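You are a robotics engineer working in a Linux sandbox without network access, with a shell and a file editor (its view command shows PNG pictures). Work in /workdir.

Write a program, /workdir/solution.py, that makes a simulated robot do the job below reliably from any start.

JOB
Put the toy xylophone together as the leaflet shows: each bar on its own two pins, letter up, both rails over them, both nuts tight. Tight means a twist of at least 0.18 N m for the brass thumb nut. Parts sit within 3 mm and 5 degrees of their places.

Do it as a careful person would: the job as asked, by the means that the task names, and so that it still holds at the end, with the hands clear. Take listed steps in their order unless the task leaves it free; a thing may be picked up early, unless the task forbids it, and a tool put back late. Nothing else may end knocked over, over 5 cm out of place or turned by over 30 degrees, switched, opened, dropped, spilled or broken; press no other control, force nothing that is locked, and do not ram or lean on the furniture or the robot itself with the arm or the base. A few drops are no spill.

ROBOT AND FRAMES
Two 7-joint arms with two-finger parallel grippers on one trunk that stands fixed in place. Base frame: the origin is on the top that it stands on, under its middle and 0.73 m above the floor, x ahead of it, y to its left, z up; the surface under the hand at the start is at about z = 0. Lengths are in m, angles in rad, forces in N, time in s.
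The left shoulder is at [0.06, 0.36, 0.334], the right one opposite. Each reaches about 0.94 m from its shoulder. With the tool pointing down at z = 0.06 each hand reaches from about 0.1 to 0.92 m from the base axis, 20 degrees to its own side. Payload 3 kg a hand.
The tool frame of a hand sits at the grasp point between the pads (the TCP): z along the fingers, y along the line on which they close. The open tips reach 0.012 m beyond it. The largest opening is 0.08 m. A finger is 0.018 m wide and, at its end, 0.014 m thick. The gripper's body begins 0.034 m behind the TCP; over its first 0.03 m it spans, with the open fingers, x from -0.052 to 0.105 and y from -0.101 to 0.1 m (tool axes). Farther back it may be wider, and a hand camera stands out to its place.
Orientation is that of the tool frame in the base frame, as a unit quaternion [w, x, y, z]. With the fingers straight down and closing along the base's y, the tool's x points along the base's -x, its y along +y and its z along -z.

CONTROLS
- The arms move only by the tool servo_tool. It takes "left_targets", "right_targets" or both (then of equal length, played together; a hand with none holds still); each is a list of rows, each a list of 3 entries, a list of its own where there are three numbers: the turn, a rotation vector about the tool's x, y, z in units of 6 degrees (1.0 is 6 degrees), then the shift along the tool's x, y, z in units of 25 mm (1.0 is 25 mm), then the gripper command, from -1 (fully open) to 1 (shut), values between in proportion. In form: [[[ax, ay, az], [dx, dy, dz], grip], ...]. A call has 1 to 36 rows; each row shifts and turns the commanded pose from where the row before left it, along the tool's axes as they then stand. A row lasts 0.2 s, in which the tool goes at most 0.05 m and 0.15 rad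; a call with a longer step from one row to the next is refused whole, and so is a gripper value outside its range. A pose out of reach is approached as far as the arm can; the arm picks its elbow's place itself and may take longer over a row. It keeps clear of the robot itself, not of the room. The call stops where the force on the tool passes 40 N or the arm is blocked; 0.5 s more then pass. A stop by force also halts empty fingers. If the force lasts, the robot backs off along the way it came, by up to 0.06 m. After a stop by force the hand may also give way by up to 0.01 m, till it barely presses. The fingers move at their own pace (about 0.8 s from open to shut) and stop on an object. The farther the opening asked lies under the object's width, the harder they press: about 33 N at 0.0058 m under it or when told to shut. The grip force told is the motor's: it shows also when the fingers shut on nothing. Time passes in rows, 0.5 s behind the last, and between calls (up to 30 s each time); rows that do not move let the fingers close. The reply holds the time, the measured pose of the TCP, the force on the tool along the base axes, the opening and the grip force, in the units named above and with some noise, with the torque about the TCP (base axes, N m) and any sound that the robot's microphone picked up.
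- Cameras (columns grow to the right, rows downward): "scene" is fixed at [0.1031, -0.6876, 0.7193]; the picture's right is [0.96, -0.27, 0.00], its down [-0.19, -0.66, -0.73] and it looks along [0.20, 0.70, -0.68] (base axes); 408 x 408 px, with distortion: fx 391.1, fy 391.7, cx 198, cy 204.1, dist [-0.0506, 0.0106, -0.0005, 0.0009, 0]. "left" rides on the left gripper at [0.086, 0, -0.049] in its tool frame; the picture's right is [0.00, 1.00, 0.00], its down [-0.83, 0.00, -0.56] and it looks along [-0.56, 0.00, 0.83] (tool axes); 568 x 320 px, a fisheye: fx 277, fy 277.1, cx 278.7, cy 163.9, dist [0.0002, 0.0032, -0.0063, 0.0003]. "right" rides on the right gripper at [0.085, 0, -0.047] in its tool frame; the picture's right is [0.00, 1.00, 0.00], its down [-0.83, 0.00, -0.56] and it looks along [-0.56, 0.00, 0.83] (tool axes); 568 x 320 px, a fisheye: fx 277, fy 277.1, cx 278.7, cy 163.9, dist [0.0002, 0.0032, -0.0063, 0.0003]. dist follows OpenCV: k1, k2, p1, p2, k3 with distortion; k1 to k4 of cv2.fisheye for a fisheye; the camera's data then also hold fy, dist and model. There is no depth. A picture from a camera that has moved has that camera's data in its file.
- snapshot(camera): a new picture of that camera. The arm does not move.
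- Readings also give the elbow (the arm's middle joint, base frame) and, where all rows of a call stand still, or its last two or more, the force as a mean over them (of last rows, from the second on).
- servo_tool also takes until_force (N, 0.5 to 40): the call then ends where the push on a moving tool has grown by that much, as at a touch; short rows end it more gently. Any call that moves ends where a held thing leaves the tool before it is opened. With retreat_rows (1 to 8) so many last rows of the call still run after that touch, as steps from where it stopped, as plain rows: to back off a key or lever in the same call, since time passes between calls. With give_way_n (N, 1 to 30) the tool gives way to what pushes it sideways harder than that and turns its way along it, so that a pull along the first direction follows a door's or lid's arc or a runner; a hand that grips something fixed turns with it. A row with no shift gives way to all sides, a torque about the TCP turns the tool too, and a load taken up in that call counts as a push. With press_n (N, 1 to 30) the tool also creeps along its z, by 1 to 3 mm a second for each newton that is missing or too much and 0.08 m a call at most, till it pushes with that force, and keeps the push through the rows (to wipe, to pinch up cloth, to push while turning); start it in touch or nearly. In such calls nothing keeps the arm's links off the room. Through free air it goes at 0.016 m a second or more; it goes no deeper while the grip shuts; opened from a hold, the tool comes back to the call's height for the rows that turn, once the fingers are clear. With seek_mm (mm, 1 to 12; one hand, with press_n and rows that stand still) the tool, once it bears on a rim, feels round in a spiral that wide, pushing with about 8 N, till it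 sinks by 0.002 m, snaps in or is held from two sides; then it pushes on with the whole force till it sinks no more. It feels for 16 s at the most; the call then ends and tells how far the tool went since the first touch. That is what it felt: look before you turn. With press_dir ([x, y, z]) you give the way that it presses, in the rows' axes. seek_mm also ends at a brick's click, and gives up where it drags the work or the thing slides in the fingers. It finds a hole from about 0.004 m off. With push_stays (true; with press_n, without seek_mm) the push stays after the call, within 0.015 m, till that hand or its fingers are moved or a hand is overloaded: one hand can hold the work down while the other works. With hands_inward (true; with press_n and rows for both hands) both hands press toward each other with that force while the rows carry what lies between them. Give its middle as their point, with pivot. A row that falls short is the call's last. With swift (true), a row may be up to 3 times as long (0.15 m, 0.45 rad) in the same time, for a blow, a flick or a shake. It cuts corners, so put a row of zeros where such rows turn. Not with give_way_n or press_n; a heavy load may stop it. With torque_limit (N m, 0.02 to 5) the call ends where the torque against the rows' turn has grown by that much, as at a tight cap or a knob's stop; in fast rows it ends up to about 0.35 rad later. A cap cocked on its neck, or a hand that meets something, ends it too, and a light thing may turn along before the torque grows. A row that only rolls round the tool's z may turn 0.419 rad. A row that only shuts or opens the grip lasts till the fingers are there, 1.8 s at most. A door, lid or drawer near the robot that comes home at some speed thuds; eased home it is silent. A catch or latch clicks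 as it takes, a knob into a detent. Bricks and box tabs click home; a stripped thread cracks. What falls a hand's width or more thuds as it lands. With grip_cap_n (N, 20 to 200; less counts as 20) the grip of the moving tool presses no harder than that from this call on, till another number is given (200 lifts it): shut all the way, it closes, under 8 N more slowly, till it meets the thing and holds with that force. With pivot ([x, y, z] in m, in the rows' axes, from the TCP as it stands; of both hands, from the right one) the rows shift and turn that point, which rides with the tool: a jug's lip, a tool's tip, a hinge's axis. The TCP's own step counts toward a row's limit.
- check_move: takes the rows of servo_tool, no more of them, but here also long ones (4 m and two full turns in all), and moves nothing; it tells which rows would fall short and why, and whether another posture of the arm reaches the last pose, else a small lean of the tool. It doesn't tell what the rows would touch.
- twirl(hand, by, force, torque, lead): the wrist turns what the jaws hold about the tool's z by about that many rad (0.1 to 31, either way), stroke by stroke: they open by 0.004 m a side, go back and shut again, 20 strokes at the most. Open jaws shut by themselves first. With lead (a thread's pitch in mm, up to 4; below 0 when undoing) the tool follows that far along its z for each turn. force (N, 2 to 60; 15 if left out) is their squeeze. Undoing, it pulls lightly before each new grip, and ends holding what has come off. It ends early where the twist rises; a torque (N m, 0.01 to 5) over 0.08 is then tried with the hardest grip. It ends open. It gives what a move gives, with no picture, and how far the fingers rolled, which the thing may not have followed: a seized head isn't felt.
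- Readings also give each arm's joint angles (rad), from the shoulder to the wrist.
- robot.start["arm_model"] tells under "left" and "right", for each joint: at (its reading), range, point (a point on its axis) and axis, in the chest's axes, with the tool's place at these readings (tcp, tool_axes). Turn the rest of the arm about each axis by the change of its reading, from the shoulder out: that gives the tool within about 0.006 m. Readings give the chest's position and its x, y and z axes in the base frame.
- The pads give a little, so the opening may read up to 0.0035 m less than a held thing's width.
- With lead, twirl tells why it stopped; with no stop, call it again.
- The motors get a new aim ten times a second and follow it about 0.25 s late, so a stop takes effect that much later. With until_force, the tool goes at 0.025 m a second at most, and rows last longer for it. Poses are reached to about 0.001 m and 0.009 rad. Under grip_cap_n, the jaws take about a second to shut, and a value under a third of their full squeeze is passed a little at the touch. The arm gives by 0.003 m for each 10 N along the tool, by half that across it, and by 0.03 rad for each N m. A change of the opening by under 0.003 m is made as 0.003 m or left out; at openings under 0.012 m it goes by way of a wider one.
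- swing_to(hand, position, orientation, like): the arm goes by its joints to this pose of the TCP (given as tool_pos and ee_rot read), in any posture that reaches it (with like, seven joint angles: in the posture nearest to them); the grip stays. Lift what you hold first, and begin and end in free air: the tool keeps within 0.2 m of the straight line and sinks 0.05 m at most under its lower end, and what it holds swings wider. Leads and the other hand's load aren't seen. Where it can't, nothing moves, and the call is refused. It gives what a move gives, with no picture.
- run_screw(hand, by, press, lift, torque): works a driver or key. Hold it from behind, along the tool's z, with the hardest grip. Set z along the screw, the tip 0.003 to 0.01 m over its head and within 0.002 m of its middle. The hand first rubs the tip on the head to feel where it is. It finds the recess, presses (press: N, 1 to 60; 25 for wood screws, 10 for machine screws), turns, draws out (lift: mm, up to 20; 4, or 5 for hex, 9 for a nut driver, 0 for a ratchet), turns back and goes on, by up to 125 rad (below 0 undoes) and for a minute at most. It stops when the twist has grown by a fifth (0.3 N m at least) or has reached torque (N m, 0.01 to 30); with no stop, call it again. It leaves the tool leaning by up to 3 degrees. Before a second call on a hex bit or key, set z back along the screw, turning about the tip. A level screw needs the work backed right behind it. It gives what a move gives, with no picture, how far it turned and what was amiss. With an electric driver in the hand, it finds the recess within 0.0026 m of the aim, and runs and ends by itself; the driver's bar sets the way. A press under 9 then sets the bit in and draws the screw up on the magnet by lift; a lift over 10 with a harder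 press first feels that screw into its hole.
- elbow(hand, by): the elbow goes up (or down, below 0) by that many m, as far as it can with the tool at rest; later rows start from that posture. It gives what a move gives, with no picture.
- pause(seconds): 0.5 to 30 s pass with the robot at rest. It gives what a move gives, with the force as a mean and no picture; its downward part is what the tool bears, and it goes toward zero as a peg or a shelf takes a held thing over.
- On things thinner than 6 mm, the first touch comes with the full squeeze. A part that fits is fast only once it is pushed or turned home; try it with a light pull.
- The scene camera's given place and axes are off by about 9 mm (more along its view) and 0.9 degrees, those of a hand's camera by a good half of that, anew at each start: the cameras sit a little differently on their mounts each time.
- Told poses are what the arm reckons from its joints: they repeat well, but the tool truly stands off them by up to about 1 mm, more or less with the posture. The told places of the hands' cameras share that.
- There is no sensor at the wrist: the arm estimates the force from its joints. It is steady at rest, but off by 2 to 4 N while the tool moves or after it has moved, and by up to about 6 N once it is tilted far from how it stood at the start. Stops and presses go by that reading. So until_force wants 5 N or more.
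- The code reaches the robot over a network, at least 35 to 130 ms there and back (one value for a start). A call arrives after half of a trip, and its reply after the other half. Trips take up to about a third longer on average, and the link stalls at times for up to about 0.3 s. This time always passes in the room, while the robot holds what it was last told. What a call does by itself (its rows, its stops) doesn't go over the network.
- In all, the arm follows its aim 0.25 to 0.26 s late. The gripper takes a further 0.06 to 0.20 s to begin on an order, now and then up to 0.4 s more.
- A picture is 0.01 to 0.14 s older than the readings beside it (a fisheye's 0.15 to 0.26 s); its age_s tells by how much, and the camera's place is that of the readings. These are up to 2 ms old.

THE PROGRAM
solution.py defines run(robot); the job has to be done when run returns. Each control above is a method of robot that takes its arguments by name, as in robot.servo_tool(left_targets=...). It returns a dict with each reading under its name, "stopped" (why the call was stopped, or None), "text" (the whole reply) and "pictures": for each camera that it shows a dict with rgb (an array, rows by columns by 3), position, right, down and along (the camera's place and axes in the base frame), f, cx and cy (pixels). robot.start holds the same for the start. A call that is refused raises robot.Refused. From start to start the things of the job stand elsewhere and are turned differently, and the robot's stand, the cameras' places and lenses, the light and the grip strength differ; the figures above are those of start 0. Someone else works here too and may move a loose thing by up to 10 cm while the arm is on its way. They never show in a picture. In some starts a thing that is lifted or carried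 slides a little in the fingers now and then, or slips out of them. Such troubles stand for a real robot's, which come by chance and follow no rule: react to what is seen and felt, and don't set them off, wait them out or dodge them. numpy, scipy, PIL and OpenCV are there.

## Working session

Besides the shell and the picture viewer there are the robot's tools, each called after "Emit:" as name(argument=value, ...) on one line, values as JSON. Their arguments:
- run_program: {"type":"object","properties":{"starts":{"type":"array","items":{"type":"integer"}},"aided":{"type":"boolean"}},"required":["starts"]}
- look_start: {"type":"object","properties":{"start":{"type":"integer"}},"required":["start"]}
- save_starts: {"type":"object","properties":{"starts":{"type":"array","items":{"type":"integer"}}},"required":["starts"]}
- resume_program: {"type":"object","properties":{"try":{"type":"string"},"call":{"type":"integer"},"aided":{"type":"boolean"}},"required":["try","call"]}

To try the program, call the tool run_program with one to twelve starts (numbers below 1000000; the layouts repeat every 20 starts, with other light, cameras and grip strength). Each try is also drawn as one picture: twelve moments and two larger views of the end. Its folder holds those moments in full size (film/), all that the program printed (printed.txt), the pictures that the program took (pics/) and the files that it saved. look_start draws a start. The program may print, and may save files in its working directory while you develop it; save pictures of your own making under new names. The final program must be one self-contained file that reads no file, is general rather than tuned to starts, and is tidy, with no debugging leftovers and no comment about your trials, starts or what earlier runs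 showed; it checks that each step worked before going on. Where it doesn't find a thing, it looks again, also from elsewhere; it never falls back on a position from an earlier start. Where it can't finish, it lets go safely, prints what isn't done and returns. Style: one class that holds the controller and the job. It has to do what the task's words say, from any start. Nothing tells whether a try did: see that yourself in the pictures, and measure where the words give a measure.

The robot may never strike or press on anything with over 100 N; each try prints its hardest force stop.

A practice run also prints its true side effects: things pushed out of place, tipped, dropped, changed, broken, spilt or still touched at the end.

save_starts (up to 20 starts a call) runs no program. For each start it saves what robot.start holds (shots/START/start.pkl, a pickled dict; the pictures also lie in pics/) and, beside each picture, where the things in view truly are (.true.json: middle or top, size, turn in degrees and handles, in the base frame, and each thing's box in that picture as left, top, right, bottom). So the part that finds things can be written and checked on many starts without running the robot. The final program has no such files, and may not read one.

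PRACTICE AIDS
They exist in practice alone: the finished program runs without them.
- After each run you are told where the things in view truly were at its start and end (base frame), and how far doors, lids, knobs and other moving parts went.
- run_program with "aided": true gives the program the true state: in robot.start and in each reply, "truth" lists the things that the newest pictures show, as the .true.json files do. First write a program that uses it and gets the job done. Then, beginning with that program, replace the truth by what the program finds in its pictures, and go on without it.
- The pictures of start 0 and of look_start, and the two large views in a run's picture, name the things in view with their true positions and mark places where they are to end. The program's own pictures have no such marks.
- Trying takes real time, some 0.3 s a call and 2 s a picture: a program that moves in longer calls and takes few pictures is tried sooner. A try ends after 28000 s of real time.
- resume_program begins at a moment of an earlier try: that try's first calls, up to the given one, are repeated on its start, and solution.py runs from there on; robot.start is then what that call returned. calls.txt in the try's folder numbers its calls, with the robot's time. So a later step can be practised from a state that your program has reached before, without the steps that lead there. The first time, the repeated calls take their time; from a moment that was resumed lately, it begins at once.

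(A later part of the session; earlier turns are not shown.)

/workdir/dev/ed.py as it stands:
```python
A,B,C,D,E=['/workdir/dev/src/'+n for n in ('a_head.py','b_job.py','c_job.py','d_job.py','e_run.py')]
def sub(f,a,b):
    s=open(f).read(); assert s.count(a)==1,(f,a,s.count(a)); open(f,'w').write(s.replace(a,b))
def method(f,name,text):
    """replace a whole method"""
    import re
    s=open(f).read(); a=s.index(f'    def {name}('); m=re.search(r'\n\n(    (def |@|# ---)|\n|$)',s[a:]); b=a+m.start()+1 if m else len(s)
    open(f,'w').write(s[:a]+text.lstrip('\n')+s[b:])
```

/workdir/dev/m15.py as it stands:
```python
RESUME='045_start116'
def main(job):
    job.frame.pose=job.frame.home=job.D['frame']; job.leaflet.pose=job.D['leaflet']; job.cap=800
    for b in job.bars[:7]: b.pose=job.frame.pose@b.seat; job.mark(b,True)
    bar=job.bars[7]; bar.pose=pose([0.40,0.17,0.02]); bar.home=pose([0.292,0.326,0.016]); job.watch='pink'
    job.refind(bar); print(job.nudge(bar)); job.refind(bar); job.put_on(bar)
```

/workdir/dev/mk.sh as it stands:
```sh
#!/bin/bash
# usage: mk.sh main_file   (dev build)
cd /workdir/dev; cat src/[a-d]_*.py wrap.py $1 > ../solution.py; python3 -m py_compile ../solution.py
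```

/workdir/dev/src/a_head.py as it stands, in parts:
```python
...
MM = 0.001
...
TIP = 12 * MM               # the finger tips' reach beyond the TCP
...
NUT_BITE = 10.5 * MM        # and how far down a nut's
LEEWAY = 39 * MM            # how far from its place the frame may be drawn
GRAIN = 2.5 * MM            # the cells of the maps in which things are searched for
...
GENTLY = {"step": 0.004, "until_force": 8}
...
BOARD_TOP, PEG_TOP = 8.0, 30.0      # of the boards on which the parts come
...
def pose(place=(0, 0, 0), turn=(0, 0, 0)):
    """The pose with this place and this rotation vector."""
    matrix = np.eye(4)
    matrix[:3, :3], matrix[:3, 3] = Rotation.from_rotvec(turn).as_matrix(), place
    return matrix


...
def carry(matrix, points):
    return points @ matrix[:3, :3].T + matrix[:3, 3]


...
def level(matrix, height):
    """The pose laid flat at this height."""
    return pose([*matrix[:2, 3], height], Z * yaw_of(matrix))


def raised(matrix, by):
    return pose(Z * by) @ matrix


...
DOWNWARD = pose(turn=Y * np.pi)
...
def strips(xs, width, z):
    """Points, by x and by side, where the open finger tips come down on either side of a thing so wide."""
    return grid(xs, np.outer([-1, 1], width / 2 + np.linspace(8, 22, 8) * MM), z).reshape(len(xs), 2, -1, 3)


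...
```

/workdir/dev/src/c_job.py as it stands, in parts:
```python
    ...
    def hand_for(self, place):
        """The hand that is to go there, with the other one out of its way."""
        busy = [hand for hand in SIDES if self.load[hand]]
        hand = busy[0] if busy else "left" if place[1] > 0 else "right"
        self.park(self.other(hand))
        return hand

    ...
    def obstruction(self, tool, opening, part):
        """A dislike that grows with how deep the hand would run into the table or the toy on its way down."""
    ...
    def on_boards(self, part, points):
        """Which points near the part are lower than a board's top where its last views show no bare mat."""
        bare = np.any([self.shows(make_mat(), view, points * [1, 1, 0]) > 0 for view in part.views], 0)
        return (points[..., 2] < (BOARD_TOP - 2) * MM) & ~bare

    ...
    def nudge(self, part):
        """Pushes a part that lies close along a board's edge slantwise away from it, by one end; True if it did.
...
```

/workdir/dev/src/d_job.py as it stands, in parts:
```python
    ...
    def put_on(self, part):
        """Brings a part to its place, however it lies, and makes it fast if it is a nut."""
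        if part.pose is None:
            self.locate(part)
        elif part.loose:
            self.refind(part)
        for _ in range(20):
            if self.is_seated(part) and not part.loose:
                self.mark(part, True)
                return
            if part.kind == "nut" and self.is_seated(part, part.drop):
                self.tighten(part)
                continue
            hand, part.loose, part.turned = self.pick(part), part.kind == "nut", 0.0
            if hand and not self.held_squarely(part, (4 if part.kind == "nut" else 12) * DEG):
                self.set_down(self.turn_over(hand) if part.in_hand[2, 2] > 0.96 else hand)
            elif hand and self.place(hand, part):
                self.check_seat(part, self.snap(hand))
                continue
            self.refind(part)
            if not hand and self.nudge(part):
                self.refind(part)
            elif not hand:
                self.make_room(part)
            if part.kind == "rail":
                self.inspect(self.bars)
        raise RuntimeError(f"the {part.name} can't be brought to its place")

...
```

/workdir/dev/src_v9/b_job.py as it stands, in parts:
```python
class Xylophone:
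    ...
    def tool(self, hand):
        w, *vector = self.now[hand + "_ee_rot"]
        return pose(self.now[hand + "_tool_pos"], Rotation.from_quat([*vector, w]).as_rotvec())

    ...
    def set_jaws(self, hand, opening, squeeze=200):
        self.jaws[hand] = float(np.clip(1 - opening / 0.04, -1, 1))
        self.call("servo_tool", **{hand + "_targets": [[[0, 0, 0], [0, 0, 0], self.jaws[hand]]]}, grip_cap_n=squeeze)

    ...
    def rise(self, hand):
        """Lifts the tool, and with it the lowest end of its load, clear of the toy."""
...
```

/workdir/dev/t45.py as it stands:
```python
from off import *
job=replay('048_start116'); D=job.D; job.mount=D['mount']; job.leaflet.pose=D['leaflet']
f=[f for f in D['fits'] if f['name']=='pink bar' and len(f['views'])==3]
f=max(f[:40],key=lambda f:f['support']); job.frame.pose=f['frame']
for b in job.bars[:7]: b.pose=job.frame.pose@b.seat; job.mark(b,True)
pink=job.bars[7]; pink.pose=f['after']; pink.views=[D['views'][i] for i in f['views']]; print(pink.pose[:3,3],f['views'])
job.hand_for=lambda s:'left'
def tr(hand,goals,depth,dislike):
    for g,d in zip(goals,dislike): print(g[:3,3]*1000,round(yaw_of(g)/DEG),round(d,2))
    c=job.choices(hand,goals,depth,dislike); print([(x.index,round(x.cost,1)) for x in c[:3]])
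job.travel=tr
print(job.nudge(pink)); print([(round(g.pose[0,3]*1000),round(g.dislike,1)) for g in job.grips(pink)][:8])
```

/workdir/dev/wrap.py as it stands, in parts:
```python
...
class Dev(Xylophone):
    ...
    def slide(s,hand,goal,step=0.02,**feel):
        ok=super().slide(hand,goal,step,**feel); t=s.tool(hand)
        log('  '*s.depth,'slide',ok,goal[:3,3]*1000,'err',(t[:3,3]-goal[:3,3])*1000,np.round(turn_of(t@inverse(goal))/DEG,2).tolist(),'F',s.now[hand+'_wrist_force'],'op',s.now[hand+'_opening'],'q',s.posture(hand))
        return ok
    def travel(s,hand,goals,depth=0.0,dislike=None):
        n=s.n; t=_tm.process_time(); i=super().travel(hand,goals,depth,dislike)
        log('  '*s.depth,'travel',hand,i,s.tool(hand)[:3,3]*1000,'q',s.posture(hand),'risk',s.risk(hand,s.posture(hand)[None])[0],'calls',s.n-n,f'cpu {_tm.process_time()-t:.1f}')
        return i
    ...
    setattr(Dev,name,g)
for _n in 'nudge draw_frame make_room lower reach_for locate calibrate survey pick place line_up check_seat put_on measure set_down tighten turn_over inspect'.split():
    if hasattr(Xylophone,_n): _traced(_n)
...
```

```bash
cd /workdir/dev; r=$(ls -d ../runs/*_start116 | tail -1); grep -v "fit#" $r/out.txt | sed 's/  */ /g' | cut -c1-160 | grep -v "travel" | awk '/TRUTH/{if($0==last)next; last=$0}{print}' | head -90
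```

```text
>measure pink bar t=498.6 n=0
 NOTE heard thud
 TRUTH [('frame', [0.295, 0.009, 0.035], 0, -170.0), ('bar', [0.41, 0.176, 0.005], 0, 88.0)]
<measure True
>nudge pink bar t=510.1 n=9
 slide True [346.2 174.9 14.5] err [ 0.2 -0.2 0.1] [0.11, -0.0, -0.21] F [0.6, -0.1, 0.4] op 0.0 q [-1.1 -0.9 2. 2.7 1.6 0.8 -0.5]
 slide True [379.5 152.9 14.5] err [-0.1 0. -0.2] [0.11, -0.0, -0.21] F [0.8, 0.9, -1.3] op 0.0 q [-1.2 -0.9 2.1 2.6 1.6 0.8 -0.5]
 slide True [379.4 152.9 115. ] err [-0.4 0.2 0.4] [-0.11, 0.0, 0.0] F [0.2, 2.1, 0.2] op 0.0 q [-0.9 -0.8 1.6 2.7 1.2 0.9 -0.3]
<nudge True
>measure pink bar t=530.3 n=15
 MOVED pink tone bar (array([0.4, 0.2, 0. ]), 88.0) [0.439, 0.173, 0.005] 94.0 0
 TRUTH [('frame', [0.295, 0.009, 0.035], 0, -170.0), ('bar', [0.439, 0.173, 0.005], 0, 94.0)]
<measure True
>put_on pink bar t=541.9 n=24
 >pick pink bar t=541.9 n=24
 >reach_for pink bar t=541.9 n=24
 slide True [482.1 176.9 49.7] err [ 0.1 -0.3 0.6] [0.11, 0.14, 0.15] F [-1.0, 0.8, -0.6] op 0.0371 q [-1.4 -1.1 1.9 2.4 1.4 1. -0.4]
 STOP servo_tool stopped in row 9 (left hand): the force on the tool changed by as much as was asked; the commanded pose now li
 slide False [482.4 176.9 15. ] err [0.8 0.5 5.5] [-0.21, -0.28, -0.3] F [-0.5, 1.1, 0.0] op 0.0371 q [-1.4 -1.1 2. 2.4 1.5 0.9 -0.4]
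 slide True [483.2 177.4 22.5] err [0.1 0. 0. ] [-0.11, -0.0, -0.0] F [0.0, 1.1, -0.5] op 0.0371 q [-1.4 -1.1 2. 2.4 1.5 0.9 -0.4]
 STOP servo_tool stopped in row 2 (left hand): the force on the tool changed by as much as was asked; the commanded pose now li
 slide False [482.4 176.9 15. ] err [ 0.2 -0. 5.3] [0.12, -0.04, -0.42] F [0.3, 1.4, -0.1] op 0.0281 q [-1.4 -1.1 2. 2.4 1.5 0.9 -0.4]
 slide True [482.6 176.9 115. ] err [-0.2 0.3 -0.2] [0.0, -0.0, 0.46] F [-0.6, 0.4, -1.1] op 0.0281 q [-1.3 -1. 1.7 2.4 1.3 1. -0.3]
 <pick None
 >measure pink bar t=563.2 n=36
 <measure True
 >nudge pink bar t=574.7 n=45
 <nudge False
 >make_room pink bar t=574.7 n=45
 >draw_frame t=574.7 n=45
 slide True [301. -25.1 72. ] err [ 0.3 -0.1 0.1] [-0.06, 0.01, -0.03] F [0.6, 1.0, 0.7] op 0.04 q [-0.9 -0.7 2. 2.4 1.1 0.7 -2.7]
 slide True [305.4 -50.7 72. ] err [ 0.1 0.5 -0.4] [-0.17, 0.0, -0.03] F [0.1, 2.2, -1.2] op 0.0052 q [-0.9 -0.7 2.1 2.4 1.1 0.7 -2.7]
 slide True [305.6 -50.4 115. ] err [-0.5 -0.1 -0.4] [-0.0, 0.0, 0.0] F [0.7, -0.3, -2.2] op 0.0403 q [-0.8 -0.7 1.9 2.4 1. 0.8 -2.6]
 MOVED xylophone frame (array([0.3, 0. , 0. ]), -170.0) [0.298, -0.017, 0.035] -168.0 0
 TRUTH [('frame', [0.298, -0.017, 0.035], 0, -168.0), ('bar', [0.439, 0.173, 0.005], 0, 94.0)]
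 <draw_frame None
 <make_room None
 >pick pink bar t=599.4 n=56
 >reach_for pink bar t=599.4 n=56
 slide True [436.5 173.5 49.4] err [ 0.4 0.1 -0.3] [0.0, -0.04, 0.12] F [1.3, 1.6, -0.3] op 0.0371 q [-1. 1. 1.2 2.5 -1.5 0.9 1.5]
 STOP servo_tool stopped in row 9 (left hand): the force on the tool changed by as much as was asked; the commanded pose now li
 slide False [436.8 173.6 14.5] err [-0. -0.2 5.6] [0.12, -0.01, 0.08] F [0.3, 0.5, 1.0] op 0.0371 q [-0.9 1.1 1.1 2.5 -1.5 0.9 1.5]
 slide True [436.8 173.4 22.1] err [-0.3 0.3 0.2] [0.0, -0.11, -0.0] F [0.7, 0.2, -0.6] op 0.0371 q [-0.9 1.1 1.2 2.5 -1.5 0.9 1.5]
 STOP servo_tool stopped in row 2 (left hand): the force on the tool changed by as much as was asked; the commanded pose now li
 slide False [436.8 173.6 14.5] err [-0.3 0.1 5.8] [0.12, -0.12, 0.08] F [0.4, 0.1, 0.2] op 0.0281 q [-0.9 1.1 1.1 2.5 -1.5 0.9 1.5]
 slide True [436.5 173.7 115. ] err [ 0.2 0.4 -0.5] [-0.11, -0.12, -0.35] F [0.6, 0.7, -0.1] op 0.0281 q [-1.1 1. 1.4 2.5 -1.3 1. 1.4]
 <pick None
 >measure pink bar t=624.4 n=71
 <measure True
 >nudge pink bar t=644.8 n=82
 <nudge False
 >make_room pink bar t=644.8 n=82
 <make_room None
 >pick pink bar t=644.8 n=82
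 >reach_for pink bar t=644.8 n=82
 slide True [395.6 170.7 49.4] err [-0. -0.1 -1.2] [0.24, -0.26, -0.11] F [-0.6, 0.4, -0.1] op 0.0383 q [-0.7 0.6 1. 2.6 -1.2 0.5 1.4]
 STOP servo_tool stopped in row 9 (left hand): the force on the tool changed by as much as was asked; the commanded pose now li
 slide False [396.1 170.7 14.8] err [0.4 0.2 5.4] [-0.1, -0.08, -0.12] F [-0.2, -0.1, 0.4] op 0.0383 q [-0.7 0.7 0.9 2.6 -1.4 0.5 1.5]
 slide True [396.5 170.9 22.2] err [ 0.1 0.1 -0.1] [-0.0, 0.0, 0.0] F [-0.6, -0.2, 0.0] op 0.0383 q [-0.7 0.6 0.9 2.6 -1.3 0.5 1.5]
 slide True [396.1 170.7 14.8] err [-0.7 -0.5 -0. ] [-0.22, -0.08, -0.12] F [-0.5, -0.2, 0.5] op 0.0281 q [-0.6 0.7 0.9 2.6 -1.4 0.5 1.5]
 slide True [395.7 170.6 115. ] err [ 0.4 0.9 -0.2] [-0.0, -0.0, -0.0] F [0.9, -0.9, -0.3] op 0.0232 q [-1.1 0.5 1.5 2.7 -0.9 0.6 1.2]
 TRUTH [('frame', [0.298, -0.017, 0.035], 0, -168.0), ('bar', [0.439, 0.174, 0.104], 0, 94.0)]
 <pick left
 >place left pink bar t=673.2 n=97
 >line_up left pink bar t=673.2 n=97
 TRUTH [('frame', [0.298, -0.017, 0.035], 0, -168.0), ('bar', [0.182, -0.042, 0.102], 4, -168.0)]
 slide True [190.3 -84.6 77. ] err [-0.2 0.6 0.1] [0.08, -0.13, -0.09] F [0.5, 0.4, -0.1] op 0.0232 q [-0.1 1. 1.3 2.4 -1.3 1. -2.4]
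 TRUTH [('frame', [0.298, -0.017, 0.035], 0, -168.0), ('bar', [0.181, -0.042, 0.065], 2, -168.0)]
 slide True [190.2 -84.5 68.3] err [ 0.2 -0.8 -0.2] [-0.26, 0.08, 0.01] F [0.3, 0.1, -1.1] op 0.0232 q [-0.1 1. 1.3 2.4 -1.3 1. -2.4]
 TRUTH [('frame', [0.298, -0.017, 0.035], 0, -168.0), ('bar', [0.182, -0.043, 0.056], 2, -168.0)]
 slide True [190.2 -84.6 65. ] err [-0.4 0.3 -0.1] [0.16, 0.02, -0.06] F [0.1, -0.3, -1.0] op 0.0232 q [-0.1 1. 1.2 2.4 -1.3 1. -2.4]
 slide True [190.2 -84.6 55. ] err [-0.2 0.1 0.3] [0.16, 0.02, -0.06] F [0.3, -0.7, -1.1] op 0.0232 q [-0. 1. 1.2 2.4 -1.3 1. -2.4]
 slide True [190. -84.5 115. ] err [ 0.4 0.5 -0.4] [-0.09, 0.07, 0.0] F [0.4, -0.9, -1.7] op 0.031 q [-0.1 1. 1.4 2.4 -1.2 1.1 -2.4]
 <place True
 TRUTH [('frame', [0.298, -0.017, 0.035], 0, -168.0), ('bar', [0.182, -0.042, 0.036], 0, -168.0)]
 >check_seat pink bar t=697.3 n=116
 <check_seat None
<put_on None
```

```bash
cd /workdir/dev; cp -r src src_nudge; python3 - <<'E'
from ed import *
method(C,'nudge','''    def rake(self, part):
        """Drags a part that lies close along a board's edge away from it, with the shut tips on its top.

        It follows them only part of the way. False if it doesn't lie so, or if the hand can't get there.
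        """
        flat, half = level(part.pose, 0), part.solids[0].half
        hemmed = self.on_boards(part, carry(flat, strips(np.linspace(-0.04, 0.04, 7), 2 * half[1], 0))).any(-1).all(0)
        if part.kind == "nut" or part.pose[2, 3] > BOARD_TOP * MM or hemmed.sum() != 1:
            return False
        away, ways = flat[:3, 1] * (1 if hemmed[0] else -1), []
        for along, quarters in product((0, -0.035, 0.035), range(4)):
            start = pose(-5 * MM * away) @ flat @ pose([along, 0, 2 * half[2] + TIP], Z * quarters * np.pi / 2) @ DOWNWARD
            blocked = sum(self.obstruction(pose(shift * away) @ start, 0, part) for shift in (0, RAKE / 2, RAKE))
            ways += [Record(start=start, dislike=blocked + abs(along) / 0.035 + quarters % 2)] * int(blocked < 4)
        hand = self.hand_for(flat[:3, 3])
        index = self.travel(hand, [way.start for way in ways], 0.1, [way.dislike for way in ways]) if ways else None
        if index is None:
            return False
        self.set_jaws(hand, 0)
        if self.slide(hand, raised(ways[index].start, 0.01), **GENTLY):
            self.slide(hand, raised(ways[index].start, -4 * MM), step=0.002, until_force=6)
            self.slide(hand, pose(RAKE * away - 1.2 * MM * Z) @ self.slide_start(hand), step=0.003, until_force=18)
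        self.rise(hand)
        self.set_jaws(hand, 0.04)
        return True
''')
sub(C,'''            self.slide(hand, pose(RAKE * away - 1.2 * MM * Z) @ self.slide_start(hand), step=0.003, until_force=18)
''','''            pressing = raised(self.tool(hand), -1.2 * MM)
            self.slide(hand, pressing)
            self.slide(hand, pose(RAKE * away) @ self.tool(hand), step=0.003, until_force=18)
''')
sub(C,'''            pressing = raised(self.tool(hand), -1.2 * MM)
            self.slide(hand, pressing)
''','''            self.slide(hand, raised(self.tool(hand), -1.2 * MM))
''')
sub(A,'''LEEWAY = 39''','''RAKE = 40 * MM              # how far the finger tips go to drag a part into the open
LEEWAY = 39''')
sub(D,'self.nudge(part)','self.rake(part)')
E
sed -i "s/'nudge draw_frame/'rake draw_frame/" wrap.py; sed -i 's/job.nudge/job.rake/' t45.py m15.py; python3 t45.py; ./mk.sh m15.py
```

```text
[0.41 0.18 0.  ] [10, 11, 12]
[409.57 181.39  21.  ] 88 1.0
[374.59 182.52  21.  ] 178 1.0
[374.59 182.52  21.  ] -92 2.0
[374.59 182.52  21.  ] -2 1.0
[374.59 182.52  21.  ] 88 2.0
[(np.int64(1), np.float64(2.1)), (np.int64(1), np.float64(2.1)), (np.int64(1), np.float64(2.1))]
False
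[(-43, np.float64(8.4)), (-43, np.float64(8.4)), (-12, np.float64(10.1)), (-12, np.float64(10.1)), (-19, np.float64(11.4)), (-19, np.float64(11.4)), (-26, np.float64(11.8)), (-26, np.float64(11.8))]
```

Emit:
resume_program(try="045_start116", call=357, aided=true)

```text
start 116: the program ran to its end; ended at 685 s after 108 calls; force stops 1, the hardest at 40 N; side effects: none; picture: runs/051_start116/film.png
truly, at the start (base frame, m): xylophone frame middle [0.295, 0.009, 0.035], turned -170.0 degrees; blue tone bar middle [0.292, 0.225, 0.021], turned -90.0 degrees; red tone bar middle [0.292, 0.275, 0.021], turned -90.0 degrees; pink tone bar middle [0.292, 0.325, 0.021], turned -90.0 degrees; yellow tone bar middle [0.292, 0.375, 0.021], turned -90.0 degrees; keeper rail middle [0.35, 0.425, 0.021], turned 0.0 degrees; green tone bar middle [0.287, -0.226, 0.021], turned -90.0 degrees; purple tone bar middle [0.287, -0.276, 0.021], turned -90.0 degrees; orange tone bar middle [0.287, -0.326, 0.021], turned -90.0 degrees; teal tone bar middle [0.286, -0.376, 0.021], turned -90.0 degrees; keeper rail middle [0.344, -0.427, 0.021], turned 0.0 degrees; brass thumb nut middle [0.483, 0.279, 0.017], turned 41.0 degrees; brass thumb nut middle [0.432, -0.254, 0.017], turned 108.0 degrees; xylophone leaflet middle [0.62, -0.006, 0.133], turned -90.0 degrees; pale parts board middle [0.339, -0.327, 0.01], turned -90.0 degrees; window sash middle [0.852, -0.042, 0.685], turned to 0.0 degrees (shut 0.0, open 80.0)
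truly, at the end (base frame, m): xylophone frame middle [0.295, 0.009, 0.035], turned -170.0 degrees; blue tone bar middle [0.242, -0.001, 0.036], turned -170.0 degrees; red tone bar middle [0.413, 0.028, 0.036], turned -170.0 degrees; pink tone bar middle [0.178, -0.012, 0.036], turned -170.0 degrees; yellow tone bar middle [0.348, 0.017, 0.036], turned -170.0 degrees; keeper rail middle [0.35, 0.425, 0.021], turned 0.0 degrees; green tone bar middle [0.315, 0.013, 0.036], turned -170.0 degrees; purple tone bar middle [0.21, -0.006, 0.036], turned -170.0 degrees; orange tone bar middle [0.38, 0.023, 0.036], turned -170.0 degrees; teal tone bar middle [0.275, 0.005, 0.036], turned -170.0 degrees; keeper rail middle [0.344, -0.427, 0.021], turned 0.0 degrees; brass thumb nut middle [0.483, 0.279, 0.017], turned 41.0 degrees; brass thumb nut middle [0.432, -0.254, 0.017], turned 108.0 degrees; pale parts board middle [0.339, -0.327, 0.01], turned -90.0 degrees; dark parts board middle [0.345, 0.325, 0.01], turned -90.0 degrees; xylophone leaflet middle [0.62, -0.006, 0.133], turned -90.0 degrees
truly, parts that move: window sash turns from 0 (shut) to 80 (open) degrees: 0 at the start, 0 to 0 on the way, 0 at the end
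True
done: ['red', 'orange', 'yellow', 'green', 'teal', 'blue', 'purple', 'pink'] t 684.7 calls 108 pics 21 cpu 27 ['bar 16mm 0deg']
```

```bash
cd /workdir/dev; r=$(ls -d ../runs/*_start116 | tail -1); grep -v "fit#" $r/out.txt | sed 's/  */ /g' | cut -c1-160 | grep -v "travel" | awk '/TRUTH/{if($0==last)next; last=$0}{print}' | head -70
```

```text
>measure pink bar t=498.6 n=0
 NOTE heard thud
 TRUTH [('frame', [0.295, 0.009, 0.035], 0, -170.0), ('bar', [0.41, 0.176, 0.005], 0, 88.0)]
<measure True
>rake pink bar t=510.3 n=9
 swing 0 tilt 0 1 0 rot 63 z 0.15 0.12 0.12 dev 0.00 [-0.8 -0.7 1.5 2.7 1. 0.8 -1.4] [-0. -0.4 0.1 0. 0.4 0.3 0.9] [374.8 183. 121. ] err 0.21
 slide True [374.8 183. 31. ] err [ 0.2 -0.1 0.6] [-0.11, 0.0, -0.28] F [1.0, 1.8, -0.5] op 0.0 q [-1.2 1.3 1.3 2.7 -1.7 1.2 1.4]
 STOP servo_tool stopped in row 8 (left hand): the force on the tool changed by as much as was asked; the commanded pose now li
 slide False [374.8 183. 17. ] err [0.5 0. 4.3] [-0.11, 0.12, -0.28] F [0.3, 2.5, 0.6] op 0.0 q [-1.1 1.3 1.2 2.6 -1.7 1.2 1.5]
 slide True [375.3 183. 20.1] err [0. 0. 1.1] [-0.0, -0.11, 0.0] F [0.0, 3.3, 3.3] op 0.0 q [-1.1 1.3 1.2 2.6 -1.7 1.2 1.5]
 STOP servo_tool stopped in row 7 (left hand): the force on the tool passed its limit at 40 N (the readings are from after the 
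 slide False [374.1 143. 21.2] err [-0.3 25.8 0.3] [0.12, 0.11, -0.0] F [0.5, 1.7, 1.3] op 0.0 q [-1.1 1.3 1.2 2.6 -1.7 1.2 1.5]
 slide True [373.8 168.8 115. ] err [ 0.1 0. -0.3] [-0.0, -0.11, -0.0] F [1.1, 1.6, 0.2] op 0.0 q [-1.2 1.3 1.5 2.7 -1.5 1.3 1.4]
<rake True
>measure pink bar t=540.2 n=26
 TRUTH [('frame', [0.295, 0.009, 0.035], 0, -170.0), ('bar', [0.41, 0.174, 0.005], 0, 88.0)]
<measure True
>put_on pink bar t=562.0 n=37
 >pick pink bar t=562.0 n=37
 >reach_for pink bar t=562.0 n=37
 slide True [366.4 176.4 49.2] err [ 0.3 0.2 -0.9] [0.12, 0.21, -0.05] F [0.9, -0.3, 0.8] op 0.0371 q [-1.1 1.2 1.3 2.7 -1.6 1.1 -1.7]
 STOP servo_tool stopped in row 9 (left hand): the force on the tool changed by as much as was asked; the commanded pose now li
 slide False [366.3 176. 14.7] err [-0.3 -0.8 5.7] [-0.11, -0.09, -0.13] F [0.4, 1.4, 0.2] op 0.0371 q [-1.1 1.2 1.2 2.7 -1.7 1.1 -1.6]
 slide True [366. 175.2 22.4] err [ 0.1 0. -0. ] [-0.11, 0.0, -0.0] F [0.5, 0.9, -1.8] op 0.0371 q [-1.1 1.2 1.2 2.7 -1.7 1.1 -1.6]
 STOP servo_tool stopped in row 2 (left hand): the force on the tool changed by as much as was asked; the commanded pose now li
 slide False [366.3 176. 14.7] err [-0.2 -0.6 5.7] [-0.11, -0.09, -0.13] F [0.9, 1.1, -0.8] op 0.0281 q [-1.1 1.2 1.2 2.7 -1.7 1.1 -1.6]
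 slide True [366.1 175.4 115. ] err [0.1 0.3 0.1] [-0.12, -0.11, -0.0] F [0.6, -0.9, -2.0] op 0.0281 q [-1.3 1.2 1.5 2.7 -1.4 1.2 -1.7]
 <pick None
 >measure pink bar t=583.2 n=49
 <measure True
 >rake pink bar t=598.6 n=59
 slide True [374.8 181. 31. ] err [-0. -0.5 0.9] [-0.35, -0.11, -0.09] F [1.7, 0.2, -0.2] op 0.0 q [-1.1 1.1 1.2 2.7 -1.7 1. 1.5]
 STOP servo_tool stopped in row 8 (left hand): the force on the tool changed by as much as was asked; the commanded pose now li
 slide False [374.8 181. 17. ] err [-0. 0.2 4.3] [-0.23, 0.0, -0.09] F [1.1, 1.9, -0.7] op 0.0 q [-1.1 1.1 1.2 2.6 -1.7 1. 1.5]
 slide True [374.8 181.2 20.1] err [0. 0. 1.2] [0.0, -0.0, 0.0] F [1.0, 2.5, 2.1] op 0.0 q [-1.1 1.1 1.2 2.6 -1.7 1. 1.5]
 slide True [373.5 141.2 21.3] err [ 0.3 -0.3 -0.1] [0.23, -0.0, -0.11] F [0.8, 3.8, 4.3] op 0.0 q [-0.9 1.2 1.2 2.6 -1.7 1. 1.6]
 slide True [373.8 140.9 115. ] err [-0.5 0.3 -1.2] [-0.12, -0.11, 0.0] F [1.2, 0.9, -0.7] op 0.0 q [-1.1 1.1 1.5 2.7 -1.4 1.1 1.5]
 <rake True
 >measure pink bar t=621.0 n=67
 MOVED pink tone bar (array([0.4, 0.2, 0. ]), 88.0) [0.411, 0.158, 0.005] 88.0 0
 TRUTH [('frame', [0.295, 0.009, 0.035], 0, -170.0), ('bar', [0.411, 0.158, 0.005], 0, 88.0)]
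 <measure True
 >pick pink bar t=641.6 n=78
 >reach_for pink bar t=641.6 n=78
 slide True [367.7 159.4 49.5] err [-0.6 -0.6 -0. ] [0.11, -0.04, 0.12] F [-0.7, 1.9, -1.8] op 0.0371 q [-1. 1.1 1.3 2.7 -1.6 1. 1.5]
 slide True [368.2 159.5 14.9] err [-0. -0.4 -0.3] [0.11, -0.11, 0.08] F [-0.8, 0.1, 0.1] op 0.0371 q [-1. 1.1 1.2 2.6 -1.7 1. 1.6]
 slide True [368.7 160.1 115. ] err [-0.8 -0.7 -0.3] [0.0, -0.0, 0.0] F [0.5, -0.4, -0.4] op 0.0232 q [-1.2 1.1 1.5 2.7 -1.4 1.1 1.4]
 TRUTH [('frame', [0.295, 0.009, 0.035], 0, -170.0), ('bar', [0.41, 0.158, 0.104], 0, 88.0)]
 <pick left
 >place left pink bar t=660.5 n=90
 >line_up left pink bar t=660.5 n=90
 TRUTH [('frame', [0.295, 0.009, 0.035], 0, -170.0), ('bar', [0.179, -0.012, 0.105], 0, -171.0)]
 slide True [184.4 -53.5 76.2] err [-0.1 -0.3 -0.1] [-0.09, 0.03, -0.14] F [1.5, 0.7, 0.2] op 0.0232 q [-0.2 1. 1.3 2.5 -1.4 1. -2.4]
 TRUTH [('frame', [0.295, 0.009, 0.035], 0, -170.0), ('bar', [0.178, -0.013, 0.066], 0, -171.0)]
 slide True [184.3 -53.2 67.2] err [ 0.2 -0.6 0.5] [0.08, 0.04, 0.25] F [1.3, 0.0, 1.0] op 0.0232 q [-0.2 1. 1.3 2.5 -1.4 1. -2.4]
 TRUTH [('frame', [0.295, 0.009, 0.035], 0, -170.0), ('bar', [0.178, -0.012, 0.058], 0, -170.0)]
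 slide True [184.3 -53. 63.9] err [-0.9 0.2 -0. ] [0.2, -0.04, 0.17] F [1.6, 0.2, 1.2] op 0.0232 q [-0.2 1.1 1.3 2.5 -1.4 1. -2.3]
 slide True [184.3 -53. 53.9] err [ 0.4 -0.4 -0.8] [-0.17, 0.41, -0.31] F [1.2, 0.1, -0.2] op 0.0232 q [-0.2 1.1 1.2 2.5 -1.5 1. -2.4]
 slide True [184.8 -53.4 115. ] err [-0.5 0.6 -0.2] [0.01, -0.16, 0.0] F [0.6, 1.6, -1.7] op 0.031 q [-0.3 1. 1.4 2.5 -1.3 1. -2.4]
 <place True
 TRUTH [('frame', [0.295, 0.009, 0.035], 0, -170.0), ('bar', [0.178, -0.012, 0.036], 0, -170.0)]
 >check_seat pink bar t=684.7 n=108
 <check_seat None
<put_on None
```

```bash
cd /workdir/dev; ls; wc -l src/*; grep -n "def rake" -A48 src/*.py
```

```text
base.py
cam.py
e1.py
e2.py
e3.py
e4.py
e5.py
ed.py
final.sh
final_v8.py
final_v9.py
geo.py
kin.py
m1.py
m10.py
m11.py
m12.py
m13.py
m14.py
m15.py
m2.py
m3.py
m4.py
m5.py
m6.py
m7.py
m8.py
m9.py
mk.sh
mont.py
off.py
pf.py
src
src_nudge
src_v1
src_v2
src_v3
src_v4
src_v5
src_v6
src_v7
src_v8
src_v9
sum.sh
sum2.py
t1.py
t10.py
t11.py
t12.py
t13.py
t14.py
t15.py
t16.py
t17.py
t18.py
t19.py
t2.py
t20.py
t21.py
t22.py
t23.py
t24.py
t25.py
t26.py
t27.py
t28.py
t29.py
t3.py
t30.py
t31.py
t32.py
t33.py
t34.py
t35.py
t36.py
t37.py
t38.py
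t39.py
t4.py
t40.py
t41.py
t42.py
t43.py
t44.py
t45.py
t5.py
t6.py
t7.py
t8.py
t9.py
v.sh
vis0.py
wrap.py
  542 src/a_head.py
  398 src/b_job.py
  422 src/c_job.py
  183 src/d_job.py
   10 src/e_run.py
 1555 total
src/c_job.py:234:    def rake(self, part):
src/c_job.py-235-        """Drags a part that lies close along a board's edge away from it, with the shut tips on its top.
src/c_job.py-236-
src/c_job.py-237-        It follows them only part of the way. False if it doesn't lie so, or if the hand can't get there.
src/c_job.py-238-        """
src/c_job.py-239-        flat, half = level(part.pose, 0), part.solids[0].half
src/c_job.py-240-        hemmed = self.on_boards(part, carry(flat, strips(np.linspace(-0.04, 0.04, 7), 2 * half[1], 0))).any(-1).all(0)
src/c_job.py-241-        if part.kind == "nut" or part.pose[2, 3] > BOARD_TOP * MM or hemmed.sum() != 1:
src/c_job.py-242-            return False
src/c_job.py-243-        away, ways = flat[:3, 1] * (1 if hemmed[0] else -1), []
src/c_job.py-244-        for along, quarters in product((0, -0.035, 0.035), range(4)):
src/c_job.py-245-            start = pose(-5 * MM * away) @ flat @ pose([along, 0, 2 * half[2] + TIP], Z * quarters * np.pi / 2) @ DOWNWARD
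src/c_job.py-246-            blocked = sum(self.obstruction(pose(shift * away) @ start, 0, part) for shift in (0, RAKE / 2, RAKE))
src/c_job.py-247-            ways += [Record(start=start, dislike=blocked + abs(along) / 0.035 + quarters % 2)] * int(blocked < 4)
src/c_job.py-248-        hand = self.hand_for(flat[:3, 3])
src/c_job.py-249-        index = self.travel(hand, [way.start for way in ways], 0.1, [way.dislike for way in ways]) if ways else None
src/c_job.py-250-        if index is None:
src/c_job.py-251-            return False
src/c_job.py-252-        self.set_jaws(hand, 0)
src/c_job.py-253-        if self.slide(hand, raised(ways[index].start, 0.01), **GENTLY):
src/c_job.py-254-            self.slide(hand, raised(ways[index].start, -4 * MM), step=0.002, until_force=6)
src/c_job.py-255-            self.slide(hand, raised(self.tool(hand), -1.2 * MM))
src/c_job.py-256-            self.slide(hand, pose(RAKE * away) @ self.tool(hand), step=0.003, until_force=18)
src/c_job.py-257-        self.rise(hand)
src/c_job.py-258-        self.set_jaws(hand, 0.04)
src/c_job.py-259-        return True
src/c_job.py-260-
src/c_job.py-261-    def reach_for(self, part):
src/c_job.py-262-        """Brings a hand over the part, the nearer one if it can; gives the hand and its grip, or Nones."""
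src/c_job.py-263-        part.pose = settled(part)
src/c_job.py-264-        near, grips = self.hand_for(part.pose[:3, 3]), self.grips(part)
src/c_job.py-265-        goals = [part.pose @ grip.pose for grip in grips]
src/c_job.py-266-        for hand in (near, self.other(near)):
src/c_job.py-267-            self.park(self.other(hand))
src/c_job.py-268-            index = self.travel(hand, goals, HOVER - goals[0][2, 3], [grip.dislike for grip in grips])
src/c_job.py-269-            if index is not None:
src/c_job.py-270-                return hand, grips[index]
src/c_job.py-271-        part.misses.append(goals[0])
src/c_job.py-272-        return None, None
src/c_job.py-273-
src/c_job.py-274-    def descend(self, hand, part, goal, **feel):
src/c_job.py-275-        """Whether the open fingers get near enough to the goal for a grip on the part."""
src/c_job.py-276-        self.slide(hand, goal, **feel)
src/c_job.py-277-        return np.linalg.norm(self.tool(hand)[:3, 3] - goal[:3, 3]) < (5 if part.kind == "rail" else 3) * MM
src/c_job.py-278-
src/c_job.py-279-    def straddle(self, hand, part, grip):
src/c_job.py-280-        """Lowers the open fingers round the part, watching it; False if it has moved or they can't get there."""
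src/c_job.py-281-        self.set_jaws(hand, grip.width + 14 * MM)
src/c_job.py-282-        for gap in (0.035, 0.0):
```

```bash
cd /workdir/dev; cat > /tmp/p.py <<'EOF'
import sys; sys.path.insert(0,'/workdir/dev')
from ed import *
sub(C,'''        hemmed = self.on_boards(part, carry(flat, strips(np.linspace(-0.04, 0.04, 7), 2 * half[1], 0))).any(-1).all(0)
''','''        sides = carry(flat, strips(np.linspace(-0.04, 0.04, 7), 2 * half[1], 0))
        hemmed = self.on_boards(part, sides).any(-1).all(0)
''')
sub(C,'''            start = pose(-5 * MM * away) @ flat @ pose([along, 0, 2 * half[2] + TIP], Z * quarters * np.pi / 2) @ DOWNWARD
''','''            touch = flat @ pose([along, 0, 2 * half[2] + TIP], Z * quarters * np.pi / 2) @ DOWNWARD
            start = pose(-5 * MM * away) @ touch
''')
sub(C,'''raised(self.tool(hand), -1.2 * MM))
            self.slide(hand, pose(RAKE * away) @ self.tool(hand), step=0.003, until_force=18)''','''raised(self.tool(hand), -0.9 * MM))
            self.slide(hand, pose(RAKE * away) @ self.tool(hand), step=0.002, until_force=12)''')
EOF
python3 /tmp/p.py; awk 'length>120{print FILENAME": "FNR": "length}' src/*.py; cat final.sh mk.sh m15.py; ./mk.sh m15.py; ls /workdir; ls /workdir/tries 2>/dev/null | tail
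```

```text
#!/bin/bash
cd /workdir/dev; python3 - <<'P'
import glob
a,b,c,d,e=[open(f).read().strip('\n') for f in sorted(glob.glob('src/[a-e]_*.py'))]
open('/workdir/solution.py','w').write(a+'\n\n\n# ---------------------------------------------------------------- the robot\n\n'+b+'\n\n'+c+'\n\n'+d+'\n\n\n'+e+'\n')
P
python3 -m py_compile /workdir/solution.py
#!/bin/bash
# usage: mk.sh main_file   (dev build)
cd /workdir/dev; cat src/[a-d]_*.py wrap.py $1 > ../solution.py; python3 -m py_compile ../solution.py
RESUME='045_start116'
def main(job):
    job.frame.pose=job.frame.home=job.D['frame']; job.leaflet.pose=job.D['leaflet']; job.cap=800
    for b in job.bars[:7]: b.pose=job.frame.pose@b.seat; job.mark(b,True)
    bar=job.bars[7]; bar.pose=pose([0.40,0.17,0.02]); bar.home=pose([0.292,0.326,0.016]); job.watch='pink'
    job.refind(bar); print(job.rake(bar)); job.refind(bar); job.put_on(bar)
__pycache__
dev
pics
runs
shots
solution.py
start0
```

Emit:
resume_program(try="045_start116", call=357)

```text
start 116: the program ran to its end; ended at 604 s after 66 calls; force stops 0; side effects: none; picture: runs/052_start116/film.png
truly, at the start (base frame, m): xylophone frame middle [0.295, 0.009, 0.035], turned -170.0 degrees; blue tone bar middle [0.292, 0.225, 0.021], turned -90.0 degrees; red tone bar middle [0.292, 0.275, 0.021], turned -90.0 degrees; pink tone bar middle [0.292, 0.325, 0.021], turned -90.0 degrees; yellow tone bar middle [0.292, 0.375, 0.021], turned -90.0 degrees; keeper rail middle [0.35, 0.425, 0.021], turned 0.0 degrees; green tone bar middle [0.287, -0.226, 0.021], turned -90.0 degrees; purple tone bar middle [0.287, -0.276, 0.021], turned -90.0 degrees; orange tone bar middle [0.287, -0.326, 0.021], turned -90.0 degrees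; teal tone bar middle [0.286, -0.376, 0.021], turned -90.0 degrees; keeper rail middle [0.344, -0.427, 0.021], turned 0.0 degrees; brass thumb nut middle [0.483, 0.279, 0.017], turned 41.0 degrees; brass thumb nut middle [0.432, -0.254, 0.017], turned 108.0 degrees; xylophone leaflet middle [0.62, -0.006, 0.133], turned -90.0 degrees; pale parts board middle [0.339, -0.327, 0.01], turned -90.0 degrees; window sash middle [0.852, -0.042, 0.685], turned to 0.0 degrees (shut 0.0, open 80.0)
truly, at the end (base frame, m): xylophone frame middle [0.295, 0.009, 0.035], turned -170.0 degrees; blue tone bar middle [0.242, -0.001, 0.036], turned -170.0 degrees; red tone bar middle [0.413, 0.028, 0.036], turned -170.0 degrees; pink tone bar middle [0.178, -0.012, 0.036], turned -170.0 degrees; yellow tone bar middle [0.348, 0.017, 0.036], turned -170.0 degrees; keeper rail middle [0.35, 0.425, 0.021], turned 0.0 degrees; green tone bar middle [0.315, 0.013, 0.036], turned -170.0 degrees; purple tone bar middle [0.21, -0.006, 0.036], turned -170.0 degrees; orange tone bar middle [0.38, 0.023, 0.036], turned -170.0 degrees; teal tone bar middle [0.275, 0.005, 0.036], turned -170.0 degrees; keeper rail middle [0.344, -0.427, 0.021], turned 0.0 degrees; brass thumb nut middle [0.483, 0.279, 0.017], turned 41.0 degrees; brass thumb nut middle [0.432, -0.254, 0.017], turned 108.0 degrees; pale parts board middle [0.339, -0.327, 0.01], turned -90.0 degrees; dark parts board middle [0.345, 0.325, 0.01], turned -90.0 degrees; xylophone leaflet middle [0.62, -0.006, 0.133], turned -90.0 degrees
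truly, parts that move: window sash turns from 0 (shut) to 80 (open) degrees: 0 at the start, 0 to 0 on the way, 0 at the end
True
done: ['red', 'orange', 'yellow', 'green', 'teal', 'blue', 'purple', 'pink'] t 603.6 calls 66 pics 13 cpu 15 []
```

```bash
cd /workdir/dev; ./final.sh; cp ../solution.py final_v10.py; rm -rf src_v10; cp -r src src_v10; awk 'length>120' ../solution.py | wc -l; python3 -m pyflakes ../solution.py 2>&1 | head; wc -l ../solution.py
```

```text
0
python3.13: No module named pyflakes
1559 ../solution.py
```

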